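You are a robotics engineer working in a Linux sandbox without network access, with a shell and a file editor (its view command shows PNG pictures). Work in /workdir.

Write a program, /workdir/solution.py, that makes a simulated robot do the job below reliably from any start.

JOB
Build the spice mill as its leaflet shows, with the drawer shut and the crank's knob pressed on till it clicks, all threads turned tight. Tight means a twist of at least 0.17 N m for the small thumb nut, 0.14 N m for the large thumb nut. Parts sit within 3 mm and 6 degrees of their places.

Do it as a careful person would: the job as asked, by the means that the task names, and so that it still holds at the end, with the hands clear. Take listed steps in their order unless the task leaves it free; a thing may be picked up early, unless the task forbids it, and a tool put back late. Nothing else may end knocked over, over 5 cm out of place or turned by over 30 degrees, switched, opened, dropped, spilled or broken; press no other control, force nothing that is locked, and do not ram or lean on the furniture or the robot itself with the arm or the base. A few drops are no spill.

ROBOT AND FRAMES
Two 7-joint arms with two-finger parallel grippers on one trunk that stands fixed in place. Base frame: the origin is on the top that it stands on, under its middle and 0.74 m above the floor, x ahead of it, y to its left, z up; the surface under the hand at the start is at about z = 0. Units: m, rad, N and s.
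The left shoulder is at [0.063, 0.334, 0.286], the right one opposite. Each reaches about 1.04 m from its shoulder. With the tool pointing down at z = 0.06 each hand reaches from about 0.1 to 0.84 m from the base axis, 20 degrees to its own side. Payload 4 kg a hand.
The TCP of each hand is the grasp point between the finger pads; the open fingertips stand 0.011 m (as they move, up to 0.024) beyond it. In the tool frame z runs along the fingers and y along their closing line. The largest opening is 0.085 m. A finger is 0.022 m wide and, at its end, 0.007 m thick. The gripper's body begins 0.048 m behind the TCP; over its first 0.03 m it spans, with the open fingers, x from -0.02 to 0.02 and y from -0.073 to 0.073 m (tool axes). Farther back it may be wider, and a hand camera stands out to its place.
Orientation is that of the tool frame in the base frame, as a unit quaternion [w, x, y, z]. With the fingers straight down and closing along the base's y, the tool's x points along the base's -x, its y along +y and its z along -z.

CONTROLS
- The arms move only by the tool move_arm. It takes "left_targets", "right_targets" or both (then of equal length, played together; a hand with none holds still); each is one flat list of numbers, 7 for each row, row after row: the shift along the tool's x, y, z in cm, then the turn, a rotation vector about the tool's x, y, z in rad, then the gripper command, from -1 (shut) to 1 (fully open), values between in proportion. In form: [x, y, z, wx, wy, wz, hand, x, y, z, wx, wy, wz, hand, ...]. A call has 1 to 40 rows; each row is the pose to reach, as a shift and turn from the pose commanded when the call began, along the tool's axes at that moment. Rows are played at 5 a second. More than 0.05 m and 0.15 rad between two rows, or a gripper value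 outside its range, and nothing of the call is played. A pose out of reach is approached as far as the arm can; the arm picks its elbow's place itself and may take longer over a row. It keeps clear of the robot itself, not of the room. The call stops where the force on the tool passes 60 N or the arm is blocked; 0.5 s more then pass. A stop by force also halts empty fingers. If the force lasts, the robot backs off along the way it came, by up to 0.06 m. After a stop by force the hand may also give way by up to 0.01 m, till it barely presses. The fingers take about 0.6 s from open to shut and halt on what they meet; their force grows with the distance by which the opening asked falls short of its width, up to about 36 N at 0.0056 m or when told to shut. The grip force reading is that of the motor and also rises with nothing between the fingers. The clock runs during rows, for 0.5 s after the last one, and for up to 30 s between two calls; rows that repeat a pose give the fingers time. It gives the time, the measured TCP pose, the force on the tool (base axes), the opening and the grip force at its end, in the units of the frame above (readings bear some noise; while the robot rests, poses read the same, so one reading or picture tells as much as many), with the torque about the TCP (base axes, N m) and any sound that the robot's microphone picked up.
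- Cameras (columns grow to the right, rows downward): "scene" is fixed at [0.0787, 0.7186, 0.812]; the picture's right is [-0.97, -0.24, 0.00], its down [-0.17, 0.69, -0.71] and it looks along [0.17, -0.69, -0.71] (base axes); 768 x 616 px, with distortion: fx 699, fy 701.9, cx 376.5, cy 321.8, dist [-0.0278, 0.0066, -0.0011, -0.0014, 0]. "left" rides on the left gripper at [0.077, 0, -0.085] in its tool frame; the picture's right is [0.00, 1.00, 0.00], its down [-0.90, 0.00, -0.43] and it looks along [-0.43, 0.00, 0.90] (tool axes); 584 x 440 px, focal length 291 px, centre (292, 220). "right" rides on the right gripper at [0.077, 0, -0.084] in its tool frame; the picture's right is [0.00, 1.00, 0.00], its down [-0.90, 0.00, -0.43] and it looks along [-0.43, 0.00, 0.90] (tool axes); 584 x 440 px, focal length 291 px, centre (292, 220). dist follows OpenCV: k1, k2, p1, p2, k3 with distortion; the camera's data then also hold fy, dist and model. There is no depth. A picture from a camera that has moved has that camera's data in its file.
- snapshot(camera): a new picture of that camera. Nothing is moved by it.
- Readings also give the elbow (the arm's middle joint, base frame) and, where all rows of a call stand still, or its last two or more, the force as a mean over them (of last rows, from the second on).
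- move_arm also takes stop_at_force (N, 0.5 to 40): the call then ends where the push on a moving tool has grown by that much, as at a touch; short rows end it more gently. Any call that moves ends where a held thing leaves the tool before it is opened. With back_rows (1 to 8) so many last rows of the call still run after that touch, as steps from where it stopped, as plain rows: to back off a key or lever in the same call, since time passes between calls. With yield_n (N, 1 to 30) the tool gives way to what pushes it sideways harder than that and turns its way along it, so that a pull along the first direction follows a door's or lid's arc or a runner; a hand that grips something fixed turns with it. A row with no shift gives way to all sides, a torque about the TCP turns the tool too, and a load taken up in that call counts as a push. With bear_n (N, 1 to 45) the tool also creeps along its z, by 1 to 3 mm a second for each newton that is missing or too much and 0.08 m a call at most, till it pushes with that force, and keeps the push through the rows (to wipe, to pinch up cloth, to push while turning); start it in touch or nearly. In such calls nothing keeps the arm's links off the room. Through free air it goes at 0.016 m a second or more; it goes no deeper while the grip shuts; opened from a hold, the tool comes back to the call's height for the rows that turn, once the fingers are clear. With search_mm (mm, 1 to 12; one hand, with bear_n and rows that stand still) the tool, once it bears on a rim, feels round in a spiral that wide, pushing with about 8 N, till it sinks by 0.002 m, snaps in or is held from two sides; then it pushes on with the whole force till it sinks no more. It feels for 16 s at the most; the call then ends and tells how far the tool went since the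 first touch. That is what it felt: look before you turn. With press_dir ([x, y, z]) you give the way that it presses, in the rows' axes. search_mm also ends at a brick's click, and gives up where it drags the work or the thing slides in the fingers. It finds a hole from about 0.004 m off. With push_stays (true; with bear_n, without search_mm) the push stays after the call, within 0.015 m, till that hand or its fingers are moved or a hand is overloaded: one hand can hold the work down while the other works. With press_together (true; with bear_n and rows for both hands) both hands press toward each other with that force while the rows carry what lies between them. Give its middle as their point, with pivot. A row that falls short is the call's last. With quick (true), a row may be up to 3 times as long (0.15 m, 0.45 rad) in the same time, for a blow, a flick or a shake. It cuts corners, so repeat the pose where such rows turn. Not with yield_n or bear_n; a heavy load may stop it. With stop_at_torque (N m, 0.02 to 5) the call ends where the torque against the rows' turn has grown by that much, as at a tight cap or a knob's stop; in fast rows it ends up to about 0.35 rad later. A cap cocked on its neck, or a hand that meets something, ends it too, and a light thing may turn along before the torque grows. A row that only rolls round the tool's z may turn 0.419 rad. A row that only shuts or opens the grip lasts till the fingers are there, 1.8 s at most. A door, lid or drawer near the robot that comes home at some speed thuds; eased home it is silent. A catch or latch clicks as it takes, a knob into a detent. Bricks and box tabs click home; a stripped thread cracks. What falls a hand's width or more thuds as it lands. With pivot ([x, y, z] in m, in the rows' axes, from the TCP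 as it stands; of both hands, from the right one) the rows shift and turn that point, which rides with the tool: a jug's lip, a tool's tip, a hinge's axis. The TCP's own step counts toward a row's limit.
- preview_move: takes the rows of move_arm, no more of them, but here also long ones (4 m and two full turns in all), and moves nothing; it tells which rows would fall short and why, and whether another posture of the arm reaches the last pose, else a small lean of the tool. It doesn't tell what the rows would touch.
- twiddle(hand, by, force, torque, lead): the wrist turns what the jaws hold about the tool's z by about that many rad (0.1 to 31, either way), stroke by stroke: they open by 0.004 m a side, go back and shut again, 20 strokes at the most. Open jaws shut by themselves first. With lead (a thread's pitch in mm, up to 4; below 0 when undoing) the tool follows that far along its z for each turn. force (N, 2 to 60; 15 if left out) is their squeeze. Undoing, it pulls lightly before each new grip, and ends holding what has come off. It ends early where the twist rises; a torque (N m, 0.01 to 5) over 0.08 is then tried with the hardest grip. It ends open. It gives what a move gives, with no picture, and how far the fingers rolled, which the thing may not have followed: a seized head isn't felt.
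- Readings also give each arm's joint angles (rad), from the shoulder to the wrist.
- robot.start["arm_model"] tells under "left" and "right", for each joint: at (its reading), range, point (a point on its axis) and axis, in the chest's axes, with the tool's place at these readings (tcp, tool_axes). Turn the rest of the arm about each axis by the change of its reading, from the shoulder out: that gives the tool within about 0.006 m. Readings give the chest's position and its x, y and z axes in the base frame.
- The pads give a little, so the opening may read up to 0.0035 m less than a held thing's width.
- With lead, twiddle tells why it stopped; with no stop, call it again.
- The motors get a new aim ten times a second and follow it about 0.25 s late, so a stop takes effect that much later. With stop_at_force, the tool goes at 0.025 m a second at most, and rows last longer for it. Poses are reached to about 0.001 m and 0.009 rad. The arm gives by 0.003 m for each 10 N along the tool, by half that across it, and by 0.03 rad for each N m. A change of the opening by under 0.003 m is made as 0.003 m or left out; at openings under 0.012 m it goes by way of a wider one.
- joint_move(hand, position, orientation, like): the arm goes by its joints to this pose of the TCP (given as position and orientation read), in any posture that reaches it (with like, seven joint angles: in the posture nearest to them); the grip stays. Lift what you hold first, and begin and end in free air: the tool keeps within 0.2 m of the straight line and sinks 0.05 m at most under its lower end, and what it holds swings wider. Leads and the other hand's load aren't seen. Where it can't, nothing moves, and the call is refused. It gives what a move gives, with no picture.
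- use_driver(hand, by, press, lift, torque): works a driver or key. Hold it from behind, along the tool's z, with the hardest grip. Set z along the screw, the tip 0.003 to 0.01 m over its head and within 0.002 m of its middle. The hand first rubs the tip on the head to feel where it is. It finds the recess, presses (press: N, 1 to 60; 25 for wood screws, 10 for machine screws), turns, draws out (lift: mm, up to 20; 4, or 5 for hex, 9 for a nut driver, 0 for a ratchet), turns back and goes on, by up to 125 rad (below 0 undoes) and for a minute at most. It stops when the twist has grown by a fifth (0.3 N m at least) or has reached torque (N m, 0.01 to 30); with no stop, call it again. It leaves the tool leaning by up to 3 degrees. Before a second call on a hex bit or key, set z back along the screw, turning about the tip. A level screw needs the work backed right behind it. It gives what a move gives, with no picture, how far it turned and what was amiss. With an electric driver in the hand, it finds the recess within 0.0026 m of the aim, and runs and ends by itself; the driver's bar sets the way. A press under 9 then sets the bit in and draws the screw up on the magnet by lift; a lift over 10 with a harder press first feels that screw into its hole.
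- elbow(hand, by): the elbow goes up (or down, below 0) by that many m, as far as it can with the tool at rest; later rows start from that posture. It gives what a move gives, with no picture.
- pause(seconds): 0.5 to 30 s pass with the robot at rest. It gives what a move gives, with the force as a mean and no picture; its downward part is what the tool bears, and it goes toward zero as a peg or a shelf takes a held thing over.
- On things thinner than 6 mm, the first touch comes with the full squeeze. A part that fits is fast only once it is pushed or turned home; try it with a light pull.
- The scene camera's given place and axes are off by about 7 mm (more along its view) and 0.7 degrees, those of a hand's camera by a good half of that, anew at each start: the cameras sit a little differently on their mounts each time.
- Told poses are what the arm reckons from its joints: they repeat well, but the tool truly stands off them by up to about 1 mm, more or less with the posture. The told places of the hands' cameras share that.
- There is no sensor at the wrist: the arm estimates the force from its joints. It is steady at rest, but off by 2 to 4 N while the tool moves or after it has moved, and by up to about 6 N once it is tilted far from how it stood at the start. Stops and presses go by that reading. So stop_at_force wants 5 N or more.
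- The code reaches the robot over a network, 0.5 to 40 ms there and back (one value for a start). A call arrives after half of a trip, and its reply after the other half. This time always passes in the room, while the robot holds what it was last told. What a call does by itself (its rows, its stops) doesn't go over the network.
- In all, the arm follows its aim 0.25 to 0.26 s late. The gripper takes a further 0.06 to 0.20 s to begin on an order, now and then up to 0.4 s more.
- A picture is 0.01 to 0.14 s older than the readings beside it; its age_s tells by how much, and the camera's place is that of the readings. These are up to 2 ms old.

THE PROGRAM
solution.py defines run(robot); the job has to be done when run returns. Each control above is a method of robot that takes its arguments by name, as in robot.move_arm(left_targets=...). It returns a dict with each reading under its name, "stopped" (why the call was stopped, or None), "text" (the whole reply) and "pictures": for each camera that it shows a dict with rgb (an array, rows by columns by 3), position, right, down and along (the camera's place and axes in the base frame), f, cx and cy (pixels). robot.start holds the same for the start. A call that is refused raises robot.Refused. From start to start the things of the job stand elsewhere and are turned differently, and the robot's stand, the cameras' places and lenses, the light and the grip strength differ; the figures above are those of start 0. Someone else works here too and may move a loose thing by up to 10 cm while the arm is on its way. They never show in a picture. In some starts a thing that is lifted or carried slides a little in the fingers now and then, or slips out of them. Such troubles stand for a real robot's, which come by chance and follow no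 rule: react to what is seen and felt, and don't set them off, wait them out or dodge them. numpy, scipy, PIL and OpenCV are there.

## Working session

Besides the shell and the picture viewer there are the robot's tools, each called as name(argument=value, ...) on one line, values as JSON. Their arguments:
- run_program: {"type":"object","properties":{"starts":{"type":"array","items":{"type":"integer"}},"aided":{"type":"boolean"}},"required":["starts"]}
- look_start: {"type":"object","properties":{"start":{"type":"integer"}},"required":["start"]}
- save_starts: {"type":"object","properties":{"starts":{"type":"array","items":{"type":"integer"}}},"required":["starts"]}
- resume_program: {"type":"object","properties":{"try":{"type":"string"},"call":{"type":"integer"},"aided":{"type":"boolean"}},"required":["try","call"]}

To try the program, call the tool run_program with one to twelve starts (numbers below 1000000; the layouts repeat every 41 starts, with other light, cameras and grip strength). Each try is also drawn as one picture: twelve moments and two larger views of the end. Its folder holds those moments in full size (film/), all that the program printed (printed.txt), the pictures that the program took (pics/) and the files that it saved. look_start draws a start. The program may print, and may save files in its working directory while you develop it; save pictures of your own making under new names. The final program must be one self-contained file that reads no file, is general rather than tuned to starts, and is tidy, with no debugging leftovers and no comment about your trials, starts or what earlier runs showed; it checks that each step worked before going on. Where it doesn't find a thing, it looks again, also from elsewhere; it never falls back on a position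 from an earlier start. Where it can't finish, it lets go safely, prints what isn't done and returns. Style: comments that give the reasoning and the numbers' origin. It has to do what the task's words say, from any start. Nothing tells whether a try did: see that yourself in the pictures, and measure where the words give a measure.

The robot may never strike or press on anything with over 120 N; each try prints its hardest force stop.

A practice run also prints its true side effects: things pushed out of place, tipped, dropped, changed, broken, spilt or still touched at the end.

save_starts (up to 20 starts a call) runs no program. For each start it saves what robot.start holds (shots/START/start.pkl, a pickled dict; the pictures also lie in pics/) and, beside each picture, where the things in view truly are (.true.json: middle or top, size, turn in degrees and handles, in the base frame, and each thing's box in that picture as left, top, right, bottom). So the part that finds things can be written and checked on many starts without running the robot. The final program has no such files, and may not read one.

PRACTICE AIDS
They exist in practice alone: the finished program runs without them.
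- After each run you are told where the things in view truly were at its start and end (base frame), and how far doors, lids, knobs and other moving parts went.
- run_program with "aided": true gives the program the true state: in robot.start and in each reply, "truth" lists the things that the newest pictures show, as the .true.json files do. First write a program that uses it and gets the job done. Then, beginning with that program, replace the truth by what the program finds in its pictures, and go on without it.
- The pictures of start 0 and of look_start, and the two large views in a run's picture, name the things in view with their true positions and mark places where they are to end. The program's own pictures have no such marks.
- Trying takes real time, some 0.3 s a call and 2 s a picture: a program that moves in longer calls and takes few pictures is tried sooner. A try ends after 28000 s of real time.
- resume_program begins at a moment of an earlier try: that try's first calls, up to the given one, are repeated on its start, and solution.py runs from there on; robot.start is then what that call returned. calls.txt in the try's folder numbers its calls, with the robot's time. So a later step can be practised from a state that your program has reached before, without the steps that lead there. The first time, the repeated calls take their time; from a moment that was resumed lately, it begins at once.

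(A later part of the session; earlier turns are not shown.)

run_program(starts=[15,19,8,9,10,11,12,13,14,18], aided=true)

```text
start 15: the program ran to its end; ended at 1508 s after 442 calls; force stops 0; side effects: none; picture: runs/029_start15/film.png
truly, at the start (base frame, m): mill drawer middle [0.063, -0.126, 0.019], turned -118.0 degrees; lower burr middle [0.112, -0.222, 0.007], turned -87.0 degrees; copper bush middle [0.225, -0.452, 0.005], turned -4.0 degrees; upper burr middle [0.264, -0.176, 0.051], turned -118.0 degrees; green burr ring middle [0.314, -0.396, 0.018], turned 58.0 degrees; hopper middle [0.409, 0.054, 0.023], turned -42.0 degrees; pillar middle [0.504, -0.459, 0.018], turned 112.0 degrees; red fibre washer middle [0.49, -0.177, 0.004], turned 72.0 degrees; red fibre washer middle [0.198, 0.024, 0.004], turned 37.0 degrees; hopper lid middle [0.505, -0.271, 0.011], turned 177.0 degrees; crank middle [0.433, -0.452, 0.014], turned 97.0 degrees; steel collar middle [0.495, -0.419, 0.004], turned -92.0 degrees; small thumb nut middle [0.25, -0.05, 0.007], turned 106.0 degrees; small thumb nut middle [0.103, 0.089, 0.007], turned 48.0 degrees; large thumb nut middle [0.372, -0.531, 0.007], turned 44.0 degrees; crank knob middle [0.327, -0.286, 0.013], turned 147.0 degrees
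truly, at the end (base frame, m): mill drawer middle [0.385, -0.207, 0.031], turned -90.0 degrees; upper burr middle [0.395, -0.207, 0.132], turned -88.0 degrees; green burr ring middle [0.394, -0.207, 0.084], turned 55.0 degrees; hopper middle [0.395, -0.207, 0.125], turned -90.0 degrees; pillar middle [0.395, -0.285, 0.084], turned 114.0 degrees; red fibre washer middle [0.395, -0.285, 0.114], turned -23.0 degrees; pillar middle [0.395, -0.129, 0.084], turned 25.0 degrees; red fibre washer middle [0.395, -0.129, 0.114], turned 2.0 degrees; hopper lid middle [0.395, -0.208, 0.153], turned 177.0 degrees; crank middle [0.395, -0.248, 0.18], turned -89.0 degrees; steel collar middle [0.395, -0.207, 0.187], turned -99.0 degrees; small thumb nut middle [0.395, -0.129, 0.125], turned 130.0 degrees; small thumb nut middle [0.395, -0.285, 0.125], turned 94.0 degrees; large thumb nut middle [0.395, -0.207, 0.199], turned 52.0 degrees; crank knob middle [0.396, -0.293, 0.19], turned 118.0 degrees; spice mill leaflet middle [0.672, -0.222, 0.133], turned -91.0 degrees
Stopped: the knob does not click
Not done: knob
t 1508 mishaps 0 hunts 0 aside 4

start 19: the program ran to its end; ended at 1644 s after 487 calls; force stops 0; side effects: none; picture: runs/029_start19/film.png
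truly, at the start (base frame, m): mill drawer middle [0.361, 0.096, 0.019], turned -46.0 degrees; lower burr middle [0.501, -0.109, 0.007], turned -51.0 degrees; copper bush middle [0.185, -0.384, 0.005], turned -89.0 degrees; upper burr middle [0.259, -0.205, 0.051], turned -112.0 degrees; green burr ring middle [0.245, -0.081, 0.018], turned -44.0 degrees; hopper middle [0.457, 0.216, 0.023], turned 8.0 degrees; pillar middle [0.162, -0.228, 0.018], turned 70.0 degrees; red fibre washer middle [0.294, 0.008, 0.004], turned -34.0 degrees; pillar middle [0.271, -0.27, 0.018], turned 32.0 degrees; red fibre washer middle [0.242, 0.266, 0.004], turned -127.0 degrees; hopper lid middle [0.489, 0.1, 0.011], turned 4.0 degrees; crank middle [0.364, -0.352, 0.014], turned 126.0 degrees; steel collar middle [0.222, -0.315, 0.004], turned 93.0 degrees; small thumb nut middle [0.139, 0.029, 0.007], turned 41.0 degrees; small thumb nut middle [0.194, 0.12, 0.007], turned 147.0 degrees; large thumb nut middle [0.164, -0.159, 0.007], turned 160.0 degrees
truly, at the end (base frame, m): mill drawer middle [0.385, -0.107, 0.031], turned -89.0 degrees; lower burr middle [0.395, -0.107, 0.073], turned -92.0 degrees; copper bush middle [0.395, -0.107, 0.085], turned -88.0 degrees; upper burr middle [0.395, -0.107, 0.132], turned -89.0 degrees; green burr ring middle [0.396, -0.106, 0.084], turned -39.0 degrees; hopper middle [0.394, -0.107, 0.125], turned -90.0 degrees; pillar middle [0.395, -0.029, 0.084], turned 69.0 degrees; red fibre washer middle [0.395, -0.029, 0.114], turned -48.0 degrees; pillar middle [0.395, -0.185, 0.084], turned 47.0 degrees; red fibre washer middle [0.395, -0.186, 0.114], turned -135.0 degrees; hopper lid middle [0.395, -0.107, 0.153], turned 4.0 degrees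; crank middle [0.396, -0.148, 0.18], turned -90.0 degrees; steel collar middle [0.395, -0.107, 0.187], turned 74.0 degrees; small thumb nut middle [0.395, -0.029, 0.125], turned 51.0 degrees; small thumb nut middle [0.395, -0.185, 0.125], turned 152.0 degrees; large thumb nut middle [0.395, -0.107, 0.199], turned 165.0 degrees
t 1644 mishaps 3 hunts 3 aside 3

start 8: the program ran to its end; ended at 1687 s after 492 calls; force stops 0; side effects: mill collar on the floor; picture: runs/029_start8/film.png
truly, at the start (base frame, m): mill drawer middle [0.229, -0.102, 0.019], turned 15.0 degrees; lower burr middle [0.449, -0.311, 0.007], turned 171.0 degrees; copper bush middle [0.172, -0.245, 0.005], turned -160.0 degrees; upper burr middle [0.526, -0.206, 0.051], turned -165.0 degrees; green burr ring middle [0.516, -0.077, 0.018], turned 174.0 degrees; hopper middle [0.397, 0.121, 0.023], turned -91.0 degrees; pillar middle [0.259, -0.257, 0.018], turned 37.0 degrees; red fibre washer middle [0.235, 0.148, 0.004], turned 15.0 degrees; pillar middle [0.301, -0.4, 0.018], turned -1.0 degrees; hopper lid middle [0.533, 0.205, 0.011], turned 83.0 degrees; crank middle [0.199, -0.386, 0.014], turned 139.0 degrees; steel collar middle [0.454, -0.414, 0.004], turned 119.0 degrees; small thumb nut middle [0.376, 0.247, 0.007], turned -69.0 degrees; small thumb nut middle [0.51, 0.062, 0.007], turned 99.0 degrees; large thumb nut middle [0.294, -0.204, 0.007], turned -150.0 degrees; crank knob middle [0.549, -0.36, 0.013], turned 175.0 degrees
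truly, at the end (base frame, m): mill drawer middle [0.385, -0.107, 0.031], turned -90.0 degrees; lower burr middle [0.395, -0.107, 0.073], turned 171.0 degrees; upper burr middle [0.395, -0.107, 0.132], turned -180.0 degrees; green burr ring middle [0.396, -0.107, 0.084], turned 171.0 degrees; hopper middle [0.395, -0.106, 0.125], turned -90.0 degrees; pillar middle [0.395, -0.03, 0.084], turned 41.0 degrees; red fibre washer middle [0.395, -0.185, 0.114], turned -31.0 degrees; pillar middle [0.395, -0.185, 0.084], turned -17.0 degrees; red fibre washer middle [0.395, -0.029, 0.114], turned -126.0 degrees; hopper lid middle [0.396, -0.107, 0.153], turned 80.0 degrees; crank middle [0.395, -0.148, 0.179], turned -90.0 degrees; steel collar middle [-1.275, 0.846, -0.727], turned 155.0 degrees; small thumb nut middle [0.395, -0.029, 0.125], turned -62.0 degrees; small thumb nut middle [0.395, -0.185, 0.125], turned 109.0 degrees; large thumb nut middle [0.395, -0.107, 0.199], turned -152.0 degrees; crank knob middle [0.395, -0.194, 0.187], turned 169.0 degrees
t 1687 mishaps 4 hunts 4 aside 3

start 9: the program ran to its end; ended at 1509 s after 429 calls; force stops 0; side effects: none; picture: runs/029_start9/film.png
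truly, at the start (base frame, m): mill drawer middle [0.27, -0.024, 0.019], turned -106.0 degrees; lower burr middle [0.458, -0.358, 0.007], turned -150.0 degrees; copper bush middle [0.141, 0.001, 0.005], turned -52.0 degrees; upper burr middle [0.524, -0.15, 0.051], turned 55.0 degrees; green burr ring middle [0.355, -0.377, 0.018], turned 135.0 degrees; hopper middle [0.439, 0.177, 0.023], turned 31.0 degrees; pillar middle [0.28, -0.357, 0.018], turned -19.0 degrees; red fibre washer middle [0.244, -0.117, 0.004], turned -93.0 degrees; pillar middle [0.518, -0.294, 0.018], turned -164.0 degrees; red fibre washer middle [0.214, 0.167, 0.004], turned 49.0 degrees; hopper lid middle [0.511, -0.009, 0.011], turned -145.0 degrees; crank middle [0.095, -0.155, 0.014], turned -125.0 degrees; steel collar middle [0.194, -0.152, 0.004], turned -62.0 degrees; small thumb nut middle [0.292, -0.137, 0.007], turned -92.0 degrees; small thumb nut middle [0.313, 0.118, 0.007], turned 99.0 degrees; large thumb nut middle [0.489, -0.222, 0.007], turned 124.0 degrees
truly, at the end (base frame, m): mill drawer middle [0.385, -0.107, 0.031], turned -90.0 degrees; lower burr middle [0.395, -0.107, 0.073], turned -135.0 degrees; upper burr middle [0.395, -0.107, 0.132], turned 90.0 degrees; green burr ring middle [0.394, -0.107, 0.084], turned -174.0 degrees; hopper middle [0.394, -0.107, 0.125], turned -90.0 degrees; pillar middle [0.395, -0.029, 0.084], turned -5.0 degrees; red fibre washer middle [0.395, -0.029, 0.114], turned -91.0 degrees; pillar middle [0.395, -0.185, 0.084], turned -164.0 degrees; red fibre washer middle [0.395, -0.185, 0.114], turned 17.0 degrees; hopper lid middle [0.395, -0.107, 0.153], turned -141.0 degrees; crank middle [0.396, -0.148, 0.18], turned -90.0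 degrees; steel collar middle [0.395, -0.107, 0.187], turned -71.0 degrees; small thumb nut middle [0.395, -0.029, 0.125], turned -89.0 degrees; small thumb nut middle [0.395, -0.185, 0.125], turned 109.0 degrees; large thumb nut middle [0.395, -0.107, 0.199], turned 175.0 degrees; crank knob middle [0.396, -0.193, 0.19], turned 106.0 degrees
t 1509 mishaps 0 hunts 1 aside 2

start 10: the program ran to its end; ended at 1565 s after 471 calls; force stops 0; side effects: none; picture: runs/029_start10/film.png
truly, at the start (base frame, m): mill drawer middle [0.274, -0.519, 0.019], turned 23.0 degrees; lower burr middle [0.191, -0.307, 0.007], turned -99.0 degrees; copper bush middle [0.449, -0.554, 0.005], turned -176.0 degrees; upper burr middle [0.406, -0.714, 0.051], turned -24.0 degrees; green burr ring middle [0.43, -0.625, 0.018], turned -68.0 degrees; hopper middle [0.484, -0.088, 0.023], turned -157.0 degrees; pillar middle [0.265, -0.63, 0.018], turned 35.0 degrees; red fibre washer middle [0.312, -0.27, 0.004], turned -103.0 degrees; pillar middle [0.245, -0.713, 0.018], turned -13.0 degrees; red fibre washer middle [0.12, -0.216, 0.004], turned -152.0 degrees; hopper lid middle [0.495, -0.226, 0.011], turned -75.0 degrees; crank middle [0.135, -0.418, 0.014], turned 82.0 degrees; steel collar middle [0.086, -0.71, 0.004], turned -113.0 degrees; small thumb nut middle [0.483, -0.508, 0.007], turned -129.0 degrees; small thumb nut middle [0.225, -0.152, 0.007], turned 101.0 degrees; large thumb nut middle [0.173, -0.512, 0.007], turned 60.0 degrees
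truly, at the end (base frame, m): mill drawer middle [0.385, -0.407, 0.031], turned -90.0 degrees; lower burr middle [0.395, -0.407, 0.073], turned -101.0 degrees; copper bush middle [0.395, -0.407, 0.085], turned -179.0 degrees; green burr ring middle [0.395, -0.407, 0.084], turned -64.0 degrees; hopper middle [0.394, -0.407, 0.125], turned -90.0 degrees; pillar middle [0.395, -0.329, 0.084], turned 32.0 degrees; red fibre washer middle [0.395, -0.485, 0.114], turned -133.0 degrees; pillar middle [0.395, -0.485, 0.084], turned -11.0 degrees; red fibre washer middle [0.395, -0.329, 0.114], turned -150.0 degrees; hopper lid middle [0.395, -0.407, 0.153], turned -76.0 degrees; crank middle [0.396, -0.448, 0.18], turned -90.0 degrees; steel collar middle [0.395, -0.407, 0.187], turned -126.0 degrees; small thumb nut middle [0.395, -0.485, 0.125], turned -51.0 degrees; small thumb nut middle [0.395, -0.329, 0.125], turned 109.0 degrees; large thumb nut middle [0.395, -0.407, 0.199], turned 66.0 degrees; crank knob middle [0.396, -0.493, 0.19], turned -117.0 degrees
t 1564 mishaps 3 hunts 4 aside 2

start 11: the program ran to its end; ended at 1450 s after 431 calls; force stops 0; side effects: none; picture: runs/029_start11/film.png
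truly, at the start (base frame, m): mill drawer middle [0.21, 0.177, 0.019], turned 28.0 degrees; lower burr middle [0.212, -0.022, 0.007], turned -61.0 degrees; copper bush middle [0.29, 0.118, 0.005], turned -129.0 degrees; upper burr middle [0.479, -0.09, 0.051], turned 37.0 degrees; green burr ring middle [0.422, -0.211, 0.018], turned -149.0 degrees; hopper middle [0.426, 0.224, 0.023], turned -118.0 degrees; pillar middle [0.418, -0.103, 0.018], turned 6.0 degrees; red fibre washer middle [0.252, -0.12, 0.004], turned 9.0 degrees; pillar middle [0.376, -0.29, 0.018], turned 105.0 degrees; red fibre washer middle [0.133, 0.037, 0.004], turned 78.0 degrees; hopper lid middle [0.464, 0.009, 0.011], turned -164.0 degrees; crank middle [0.428, -0.323, 0.014], turned -94.0 degrees; steel collar middle [0.326, -0.273, 0.004], turned 10.0 degrees; small thumb nut middle [0.19, 0.276, 0.007], turned 25.0 degrees; small thumb nut middle [0.199, 0.058, 0.007], turned 43.0 degrees; large thumb nut middle [0.13, -0.252, 0.007], turned 180.0 degrees
truly, at the end (base frame, m): mill drawer middle [0.335, -0.057, 0.031], turned -89.0 degrees; copper bush middle [0.345, -0.057, 0.085], turned -132.0 degrees; upper burr middle [0.345, -0.057, 0.132], turned 0.0 degrees; green burr ring middle [0.345, -0.058, 0.084], turned -149.0 degrees; hopper middle [0.345, -0.057, 0.125], turned -90.0 degrees; pillar middle [0.345, 0.02, 0.084], turned 50.0 degrees; red fibre washer middle [0.345, 0.021, 0.114], turned -36.0 degrees; pillar middle [0.345, -0.135, 0.084], turned 102.0 degrees; red fibre washer middle [0.345, -0.136, 0.114], turned 2.0 degrees; hopper lid middle [0.345, -0.057, 0.153], turned -163.0 degrees; crank middle [0.345, -0.098, 0.18], turned -90.0 degrees; steel collar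 middle [0.345, -0.057, 0.187], turned 3.0 degrees; small thumb nut middle [0.345, 0.021, 0.125], turned -11.0 degrees; small thumb nut middle [0.345, -0.135, 0.125], turned 50.0 degrees; large thumb nut middle [0.345, -0.057, 0.199], turned -173.0 degrees; crank knob middle [0.345, -0.143, 0.19], turned -63.0 degrees
t 1450 mishaps 0 hunts 0 aside 2

start 12: the program ran to its end; ended at 1498 s after 460 calls; force stops 0; side effects: none; picture: runs/029_start12/film.png
truly, at the start (base frame, m): mill drawer middle [0.194, 0.116, 0.019], turned -89.0 degrees; lower burr middle [0.265, -0.221, 0.007], turned -159.0 degrees; copper bush middle [0.222, -0.388, 0.005], turned 162.0 degrees; upper burr middle [0.483, -0.051, 0.051], turned -30.0 degrees; green burr ring middle [0.198, -0.003, 0.018], turned -101.0 degrees; hopper middle [0.324, 0.179, 0.023], turned -84.0 degrees; pillar middle [0.189, -0.304, 0.018], turned 138.0 degrees; red fibre washer middle [0.085, -0.089, 0.004], turned 166.0 degrees; pillar middle [0.244, -0.081, 0.018], turned 126.0 degrees; red fibre washer middle [0.256, 0.345, 0.004], turned -141.0 degrees; hopper lid middle [0.451, 0.176, 0.011], turned -76.0 degrees; crank middle [0.15, -0.162, 0.014], turned 159.0 degrees; steel collar middle [0.413, -0.322, 0.004], turned -147.0 degrees; small thumb nut middle [0.176, -0.091, 0.007], turned 76.0 degrees; small thumb nut middle [0.237, 0.2, 0.007], turned 141.0 degrees; large thumb nut middle [0.038, -0.188, 0.007], turned 32.0 degrees
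truly, at the end (base frame, m): mill drawer middle [0.335, -0.056, 0.031], turned -90.0 degrees; lower burr middle [0.345, -0.057, 0.073], turned -161.0 degrees; upper burr middle [0.345, -0.057, 0.132], turned 0.0 degrees; green burr ring middle [0.345, -0.057, 0.084], turned -113.0 degrees; hopper middle [0.345, -0.057, 0.125], turned -90.0 degrees; pillar middle [0.345, 0.021, 0.084], turned 135.0 degrees; red fibre washer middle [0.345, 0.021, 0.114], turned -118.0 degrees; pillar middle [0.345, -0.135, 0.084], turned 135.0 degrees; red fibre washer middle [0.345, -0.135, 0.114], turned 174.0 degrees; hopper lid middle [0.345, -0.056, 0.153], turned -79.0 degrees; crank middle [0.346, -0.098, 0.18], turned -89.0 degrees; steel collar middle [0.345, -0.057, 0.187], turned -163.0 degrees; small thumb nut middle [0.345, 0.021, 0.125], turned 79.0 degrees; small thumb nut middle [0.345, -0.135, 0.125], turned 146.0 degrees; large thumb nut middle [0.345, -0.057, 0.199], turned 40.0 degrees; crank knob middle [0.346, -0.143, 0.19], turned -76.0 degrees
t 1498 mishaps 0 hunts 0 aside 5

start 13: the program ran to its end; ended at 1571 s after 454 calls; force stops 0; side effects: none; picture: runs/029_start13/film.png
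truly, at the start (base frame, m): mill drawer middle [0.062, 0.151, 0.019], turned -28.0 degrees; lower burr middle [0.419, -0.233, 0.007], turned 137.0 degrees; copper bush middle [0.385, -0.353, 0.005], turned -95.0 degrees; upper burr middle [0.246, -0.153, 0.051], turned -104.0 degrees; green burr ring middle [0.451, -0.074, 0.018], turned -155.0 degrees; hopper middle [0.399, 0.132, 0.023], turned -168.0 degrees; pillar middle [0.179, -0.216, 0.018], turned 113.0 degrees; red fibre washer middle [0.426, 0.281, 0.004], turned 36.0 degrees; pillar middle [0.312, -0.297, 0.018], turned -128.0 degrees; red fibre washer middle [0.18, 0.292, 0.004], turned 55.0 degrees; hopper lid middle [0.222, 0.031, 0.011], turned -109.0 degrees; crank middle [0.193, -0.299, 0.014], turned 5.0 degrees; steel collar middle [0.242, -0.365, 0.004], turned 69.0 degrees; small thumb nut middle [0.201, 0.211, 0.007], turned -94.0 degrees; small thumb nut middle [0.24, 0.117, 0.007], turned 165.0 degrees; large thumb nut middle [0.274, -0.222, 0.007], turned 63.0 degrees
truly, at the end (base frame, m): mill drawer middle [0.335, -0.057, 0.031], turned -90.0 degrees; lower burr middle [0.345, -0.057, 0.073], turned 142.0 degrees; copper bush middle [0.345, -0.057, 0.085], turned -87.0 degrees; green burr ring middle [0.345, -0.058, 0.084], turned -152.0 degrees; hopper middle [0.345, -0.058, 0.125], turned -90.0 degrees; pillar middle [0.345, 0.021, 0.084], turned 112.0 degrees; red fibre washer middle [0.345, -0.135, 0.114], turned 12.0 degrees; pillar middle [0.345, -0.135, 0.084], turned -127.0 degrees; red fibre washer middle [0.345, 0.021, 0.114], turned 54.0 degrees; hopper lid middle [0.345, -0.057, 0.153], turned -108.0 degrees; crank middle [0.346, -0.098, 0.18], turned -89.0 degrees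; steel collar middle [0.345, -0.057, 0.187], turned 49.0 degrees; small thumb nut middle [0.345, -0.135, 0.125], turned -88.0 degrees; small thumb nut middle [0.345, 0.021, 0.125], turned 171.0 degrees; large thumb nut middle [0.345, -0.057, 0.199], turned 61.0 degrees; crank knob middle [0.347, -0.143, 0.19], turned -21.0 degrees
t 1571 mishaps 2 hunts 2 aside 5

start 14: the program ran to its end; ended at 1453 s after 419 calls; force stops 0; side effects: none; picture: runs/029_start14/film.png
truly, at the start (base frame, m): mill drawer middle [0.093, 0.126, 0.019], turned -158.0 degrees; lower burr middle [0.257, -0.213, 0.007], turned 165.0 degrees; copper bush middle [0.49, -0.264, 0.005], turned -118.0 degrees; upper burr middle [0.272, -0.313, 0.051], turned 178.0 degrees; green burr ring middle [0.449, -0.077, 0.018], turned 40.0 degrees; hopper middle [0.294, 0.171, 0.023], turned -96.0 degrees; pillar middle [0.435, -0.156, 0.018], turned 39.0 degrees; pillar middle [0.212, -0.3, 0.018], turned 49.0 degrees; red fibre washer middle [0.253, -0.029, 0.004], turned -5.0 degrees; hopper lid middle [0.53, 0.233, 0.011], turned 172.0 degrees; crank middle [0.131, -0.076, 0.014], turned -108.0 degrees; steel collar middle [0.435, -0.229, 0.004], turned 174.0 degrees; small thumb nut middle [0.443, 0.121, 0.007], turned 47.0 degrees; small thumb nut middle [0.364, 0.324, 0.007], turned 137.0 degrees; large thumb nut middle [0.423, -0.353, 0.007], turned -102.0 degrees; crank knob middle [0.32, -0.219, 0.013], turned -70.0 degrees
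truly, at the end (base frame, m): mill drawer middle [0.335, -0.057, 0.031], turned -89.0 degrees; copper bush middle [0.345, -0.057, 0.085], turned -120.0 degrees; upper burr middle [0.345, -0.057, 0.132], turned -180.0 degrees; green burr ring middle [0.345, -0.058, 0.084], turned 44.0 degrees; hopper middle [0.345, -0.057, 0.125], turned -90.0 degrees; pillar middle [0.345, -0.135, 0.084], turned 43.0 degrees; red fibre washer middle [0.345, -0.135, 0.114], turned -166.0 degrees; pillar middle [0.345, 0.021, 0.084], turned 52.0 degrees; red fibre washer middle [0.345, 0.021, 0.114], turned -65.0 degrees; hopper lid middle [0.345, -0.057, 0.153], turned 165.0 degrees; crank middle [0.345, -0.098, 0.18], turned -90.0 degrees; steel collar middle [0.345, -0.057, 0.187], turned 161.0 degrees; small thumb nut middle [0.345, -0.135, 0.125], turned 50.0 degrees; small thumb nut middle [0.345, 0.021, 0.125], turned 136.0 degrees; large thumb nut middle [0.345, -0.057, 0.199], turned -78.0 degrees; crank knob middle [0.345, -0.143, 0.19], turned -120.0 degrees
t 1452 mishaps 0 hunts 0 aside 2

start 18: the program ran to its end; ended at 1469 s after 415 calls; force stops 0; side effects: none; picture: runs/029_start18/film.png
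truly, at the start (base frame, m): mill drawer middle [0.51, 0.04, 0.019], turned -175.0 degrees; lower burr middle [0.252, -0.225, 0.007], turned -82.0 degrees; copper bush middle [0.281, -0.038, 0.005], turned 132.0 degrees; upper burr middle [0.511, -0.207, 0.051], turned 133.0 degrees; green burr ring middle [0.081, -0.213, 0.018], turned 109.0 degrees; hopper middle [0.397, 0.118, 0.023], turned -99.0 degrees; pillar middle [0.229, -0.15, 0.018], turned -5.0 degrees; red fibre washer middle [0.243, 0.05, 0.004], turned -162.0 degrees; pillar middle [0.242, -0.108, 0.018], turned 10.0 degrees; red fibre washer middle [0.193, 0.01, 0.004], turned -86.0 degrees; hopper lid middle [0.61, 0.177, 0.011], turned 2.0 degrees; crank middle [0.491, -0.334, 0.014], turned -123.0 degrees; steel collar middle [0.185, -0.134, 0.004], turned -168.0 degrees; small thumb nut middle [0.325, 0.252, 0.007], turned -17.0 degrees; small thumb nut middle [0.29, 0.033, 0.007], turned 168.0 degrees; large thumb nut middle [0.403, -0.404, 0.007], turned 29.0 degrees
truly, at the end (base frame, m): mill drawer middle [0.385, -0.106, 0.031], turned -90.0 degrees; copper bush middle [0.395, -0.107, 0.085], turned 131.0 degrees; upper burr middle [0.395, -0.107, 0.132], turned 90.0 degrees; green burr ring middle [0.396, -0.107, 0.084], turned 107.0 degrees; hopper middle [0.396, -0.107, 0.125], turned -90.0 degrees; pillar middle [0.395, -0.029, 0.084], turned -7.0 degrees; red fibre washer middle [0.395, -0.185, 0.114], turned -163.0 degrees; pillar middle [0.395, -0.185, 0.084], turned 11.0 degrees; red fibre washer middle [0.395, -0.029, 0.114], turned -133.0 degrees; hopper lid middle [0.396, -0.107, 0.153], turned -3.0 degrees; crank middle [0.396, -0.148, 0.18], turned -89.0 degrees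; steel collar middle [0.395, -0.107, 0.187], turned -173.0 degrees; small thumb nut middle [0.395, -0.029, 0.125], turned -11.0 degrees; small thumb nut middle [0.395, -0.185, 0.125], turned 174.0 degrees; large thumb nut middle [0.395, -0.107, 0.199], turned 46.0 degrees; crank knob middle [0.397, -0.193, 0.19], turned -50.0 degrees
t 1469 mishaps 0 hunts 0 aside 2
```

```bash
cd /workdir
grep -n -A200 "==== 16 place" runs/029_start15/log.txt | cut -c1-260 | tail -42
```

```text
551-  410 t1446.1 move_arm {'stop_at_force': 8} [259.6, 8.1, 34.1] yaw 1.748 lean -0.801 n9 err [-0.3, -0.5, 0.4] 0.005 F[-2.8, -0.6, 1.6] g25.2 q[0.5, 0.9, 0.0, 2.4, -2.0, 0.9, 0.2]  
552-let_go [-141.6, 256.8, 13.4] yaw -1.475 up [0.096, -0.995, -0.005]
553-  411 t1447.0 move_arm  [259.6, 8.0, 34.0] yaw 1.748 lean -0.801 n1 err [-0.3, -0.6, 0.3] 0.005 F[-2.9, -0.7, 1.5] g32.7 q[0.5, 0.9, 0.0, 2.4, -2.0, 0.9, 0.2]  
554-  412 t1447.9 move_arm  [259.4, 7.9, 54.1] yaw 1.746 lean -0.799 n2 err [-0.5, -0.7, 0.4] 0.003 F[-2.9, -1.0, -0.1] g32.7 q[0.5, 0.8, 0.0, 2.5, -1.9, 0.8, 0.1]  
555-  413 t1448.9 move_arm  [260.3, 8.5, 83.4] yaw 1.746 lean -0.799 n2 err [0.4, -0.1, -0.3] 0.003 F[-2.4, -0.6, 0.8] g32.7 q[0.5, 0.7, 0.0, 2.5, -1.8, 0.8, -0.0]  
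556-  414 PIC
557-refit knob q 0.87 moved [-0.4, -0.3, 0.0] 0.048 
558-  415 t1453.3 move_arm  [279.3, 9.0, 289.7] yaw 1.752 lean 0.003 n14 err [-0.7, 0.5, -0.3] 0.007 F[-0.1, 0.8, 0.2] g32.7 q[1.2, 0.3, 0.3, 1.6, -0.1, 1.3, -2.3]  
559-MOVE knob seat cost 1.03 hold 25.6 from [257.8, 20.4, 26.4] yaw 1.716 lean -0.800 to [390.2, -278.1, 203.8] yaw 1.808 lean 0.771
560-  416 t1455.1 joint_move {'hand': 'right', 'like': [1.01, 0.27, 0.0, 1.59, -0.0, 1.28, -2.44]} [279.6, 20.4, 289.8] yaw 1.721 lean 0.006 F[-1.4, -0.2, 0.4] g32.7 q[1.0, 0.3, 0.0, 1.6, 0.0, 1.3, -2.4]  
561-  417 t1459.7 move_arm  [258.0, 21.5, 87.0] yaw 1.710 lean -0.804 n15 err [0.2, 1.1, 0.6] 0.007 F[-2.6, -0.9, 1.4] g37.5 q[0.6, 0.7, 0.1, 2.5, -1.9, 0.8, -0.0]  
562-  418 PIC
563-refit knob q 0.86 moved [0.2, 0.6, 0.0] 0.005 
564-  419 t1460.7 move_arm  [258.3, 21.3, 86.2] yaw 1.721 lean -0.803 n2 err [0.2, 0.2, -0.2] 0.003 F[-2.8, -0.9, 1.8] g37.5 q[0.6, 0.7, 0.1, 2.5, -1.9, 0.8, -0.0]  
565-  420 t1464.2 move_arm {'stop_at_force': 10} [257.8, 21.8, 26.3] yaw 1.720 lean -0.802 n15 err [-0.3, 0.7, -0.1] 0.003 F[-3.5, 0.0, 0.7] g37.5 q[0.6, 0.9, 0.1, 2.5, -2.1, 1.0, 0.2]  
566-  421 t1465.3 move_arm  [257.7, 21.7, 26.4] yaw 1.720 lean -0.802 n1 err [-0.4, 0.6, -0.0] 0.003 F[-3.9, 0.0, 0.9] g25.5 q[0.6, 0.9, 0.1, 2.5, -2.1, 1.0, 0.2]  
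567-  422 t1466.3 move_arm  [258.2, 21.8, 46.9] yaw 1.720 lean -0.802 n2 err [0.1, 0.7, 0.5] 0.003 F[-2.5, 0.2, -1.6] g25.5 q[0.6, 0.8, 0.1, 2.5, -2.0, 0.9, 0.1]  
568-  423 t1471.3 move_arm  [390.8, -277.9, 289.5] yaw 1.815 lean 0.771 n22 err [0.6, 0.2, -0.5] 0.007 F[0.3, 3.0, -1.1] g25.5 q[0.9, 0.3, 0.2, 1.9, 0.6, 1.4, -2.3]  
569-  424 t1472.5 move_arm  [390.1, -277.7, 234.8] yaw 1.804 lean 0.769 n3 err [-0.1, 0.5, -0.1] 0.004 F[0.3, 1.6, -0.6] g25.5 q[0.9, 0.4, 0.2, 2.0, 0.6, 1.3, -2.4]  
570-  425 PIC
571-take_aim shift [0, 0, 0] slid [0.1, -0.2, 0.4] turn [-0.002, 0.001, -0.0] 
572-  426 t1475.5 move_arm {'stop_at_force': 7} [390.5, -278.0, 219.8] yaw 1.804 lean 0.771 n18 err [0.4, 0.1, 12.9] 0.005 F[-0.4, 2.7, 3.5] g25.5 q[0.9, 0.4, 0.2, 2.0, 0.6, 1.2, -2.4]  TOUCH stopped in row 12 
573-  427 t1483.0 move_arm {'bear_n': 9, 'press_dir': [-0.7, 0.0, 0.72], 'search_mm': 2} [389.2, -280.6, 200.5] yaw 1.789 lean 0.756 n8 err [-1.3, -2.6, -19.3] 0.022 F[-1.0, 1.9, 2.0] g25.5 q[0.9, 0.4, 0.2, 2.0, 0.6, 1.2, -2.4] snap stopped in row 8 (right han
574-  428 t1483.8 move_arm {'stop_at_force': 7} [389.3, -279.8, 205.5] yaw 1.813 lean 0.777 n1 err [0.3, 0.4, -1.4] 0.011 F[-1.0, 4.0, -4.6] g25.5 q[0.9, 0.4, 0.2, 2.0, 0.6, 1.2, -2.4]  
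575-  429 t1484.8 move_arm  [391.4, -279.6, 205.3] yaw 1.846 lean 0.778 n2 err [-0.5, 0.4, -0.2] 0.004 F[-0.8, 2.3, -2.1] g25.5 q[0.9, 0.4, 0.2, 2.0, 0.7, 1.2, -2.4]  
576-let_go [-0.4, -86.7, 175.7] yaw -1.297 up [-0.0, 0.009, 1.0]
577-  430 t1485.7 move_arm  [391.5, -279.9, 206.5] yaw 1.844 lean 0.776 n1 err [-0.4, 0.1, 1.0] 0.005 F[-0.7, 2.3, -0.6] g37.2 q[0.9, 0.4, 0.2, 2.0, 0.7, 1.2, -2.4]  
578-  431 t1486.8 move_arm  [391.4, -280.1, 226.6] yaw 1.847 lean 0.776 n2 err [-0.5, -0.1, 1.1] 0.005 F[0.3, 3.3, -2.1] g37.5 q[0.9, 0.4, 0.2, 2.0, 0.6, 1.2, -2.4]  
579-  432 t1487.7 move_arm  [391.6, -280.1, 255.0] yaw 1.845 lean 0.770 n2 err [-0.3, -0.1, -0.5] 0.008 F[-0.5, 2.7, -0.6] g37.2 q[0.9, 0.3, 0.2, 2.0, 0.6, 1.3, -2.3]  
580-  433 PIC
581-along_seat knob q 0.73 off [-1.1, -1.0, 5.6] yaw 0.000 
582-==== 16 secure knob call 433 t 1488
583-  434 t1490.2 move_arm  [392.3, -280.0, 289.8] yaw 1.845 lean 0.003 n9 err [0.7, 0.1, -0.2] 0.003 F[-2.4, 0.4, -0.1] g37.2 q[0.5, 0.1, 0.4, 1.8, -0.0, 1.2, -1.4]  
584-  435 t1494.0 joint_move {'hand': 'right', 'like': [0.11, 0.1, 0.0, 1.81, -0.0, 1.23, -2.47]} [396.3, -291.0, 290.4] yaw 0.786 lean 0.003 F[-1.8, -0.5, -0.3] g37.5 q[0.1, 0.1, 0.0, 1.8, 0.0, 1.2, -2.5]  
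585-  436 t1495.5 move_arm  [396.5, -291.1, 276.7] yaw 0.786 lean -0.006 n5 err [0.1, 0.3, -0.3] 0.006 F[-1.3, 0.2, 0.5] g0.0 q[0.1, 0.1, 0.0, 1.8, -0.0, 1.2, -2.5]  
586-  437 t1499.0 move_arm {'stop_at_force': 6} [397.3, -291.6, 231.2] yaw 0.786 lean -0.006 n13 err [0.9, -0.2, 3.2] 0.006 F[-2.3, 1.2, 1.9] g0.0 q[0.1, 0.2, 0.0, 1.9, -0.0, 1.0, -2.5]  TOUCH stopped in row 13 
587-  438 t1501.1 move_arm {'bear_n': 20, 'press_dir': [0.01, 0.0, 1.0]} [398.2, -292.4, 228.7] yaw 0.784 lean -0.004 n8 err [0.9, -0.8, -2.5] 0.004 F[-2.0, -1.2, 19.5] g0.0 q[0.1, 0.2, 0.0, 2.0, -0.0, 1.0, -2.5]   || right joints allow a turn about the tool's
588-  439 t1503.3 move_arm {'bear_n': 32, 'press_dir': [0.0, 0.01, 1.0]} [399.6, -292.5, 227.5] yaw 0.784 lean -0.009 n8 err [1.4, -0.1, -1.2] 0.006 F[-2.5, -3.1, 31.2] g0.0 q[0.1, 0.2, 0.0, 2.0, -0.0, 1.0, -2.5]   || right joints allow a turn about the tool's
589-  440 t1505.4 move_arm {'bear_n': 45, 'press_dir': [0.01, 0.01, 1.0]} [401.4, -293.0, 226.3] yaw 0.784 lean -0.015 n8 err [1.8, -0.5, -1.2] 0.008 F[-2.9, -4.1, 44.4] g0.0 q[0.1, 0.2, 0.0, 2.0, -0.0, 1.0, -2.5]   || right joints allow a turn about the tool'
590-  441 t1506.5 move_arm  [396.6, -291.3, 234.2] yaw 0.786 lean -0.001 n3 err [-4.8, 1.7, -22.1] 0.022 F[-1.7, 1.0, 0.5] g0.0 q[0.1, 0.2, 0.0, 1.9, -0.0, 1.0, -2.5]  
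591-  442 t1508.1 move_arm  [396.6, -290.9, 290.5] yaw 0.786 lean -0.002 n5 err [0.0, 0.4, 0.5] 0.002 F[-1.9, 0.7, 0.2] g0.0 q[0.1, 0.1, 0.0, 1.8, -0.0, 1.2, -2.5]  
592-END 1508.1
```

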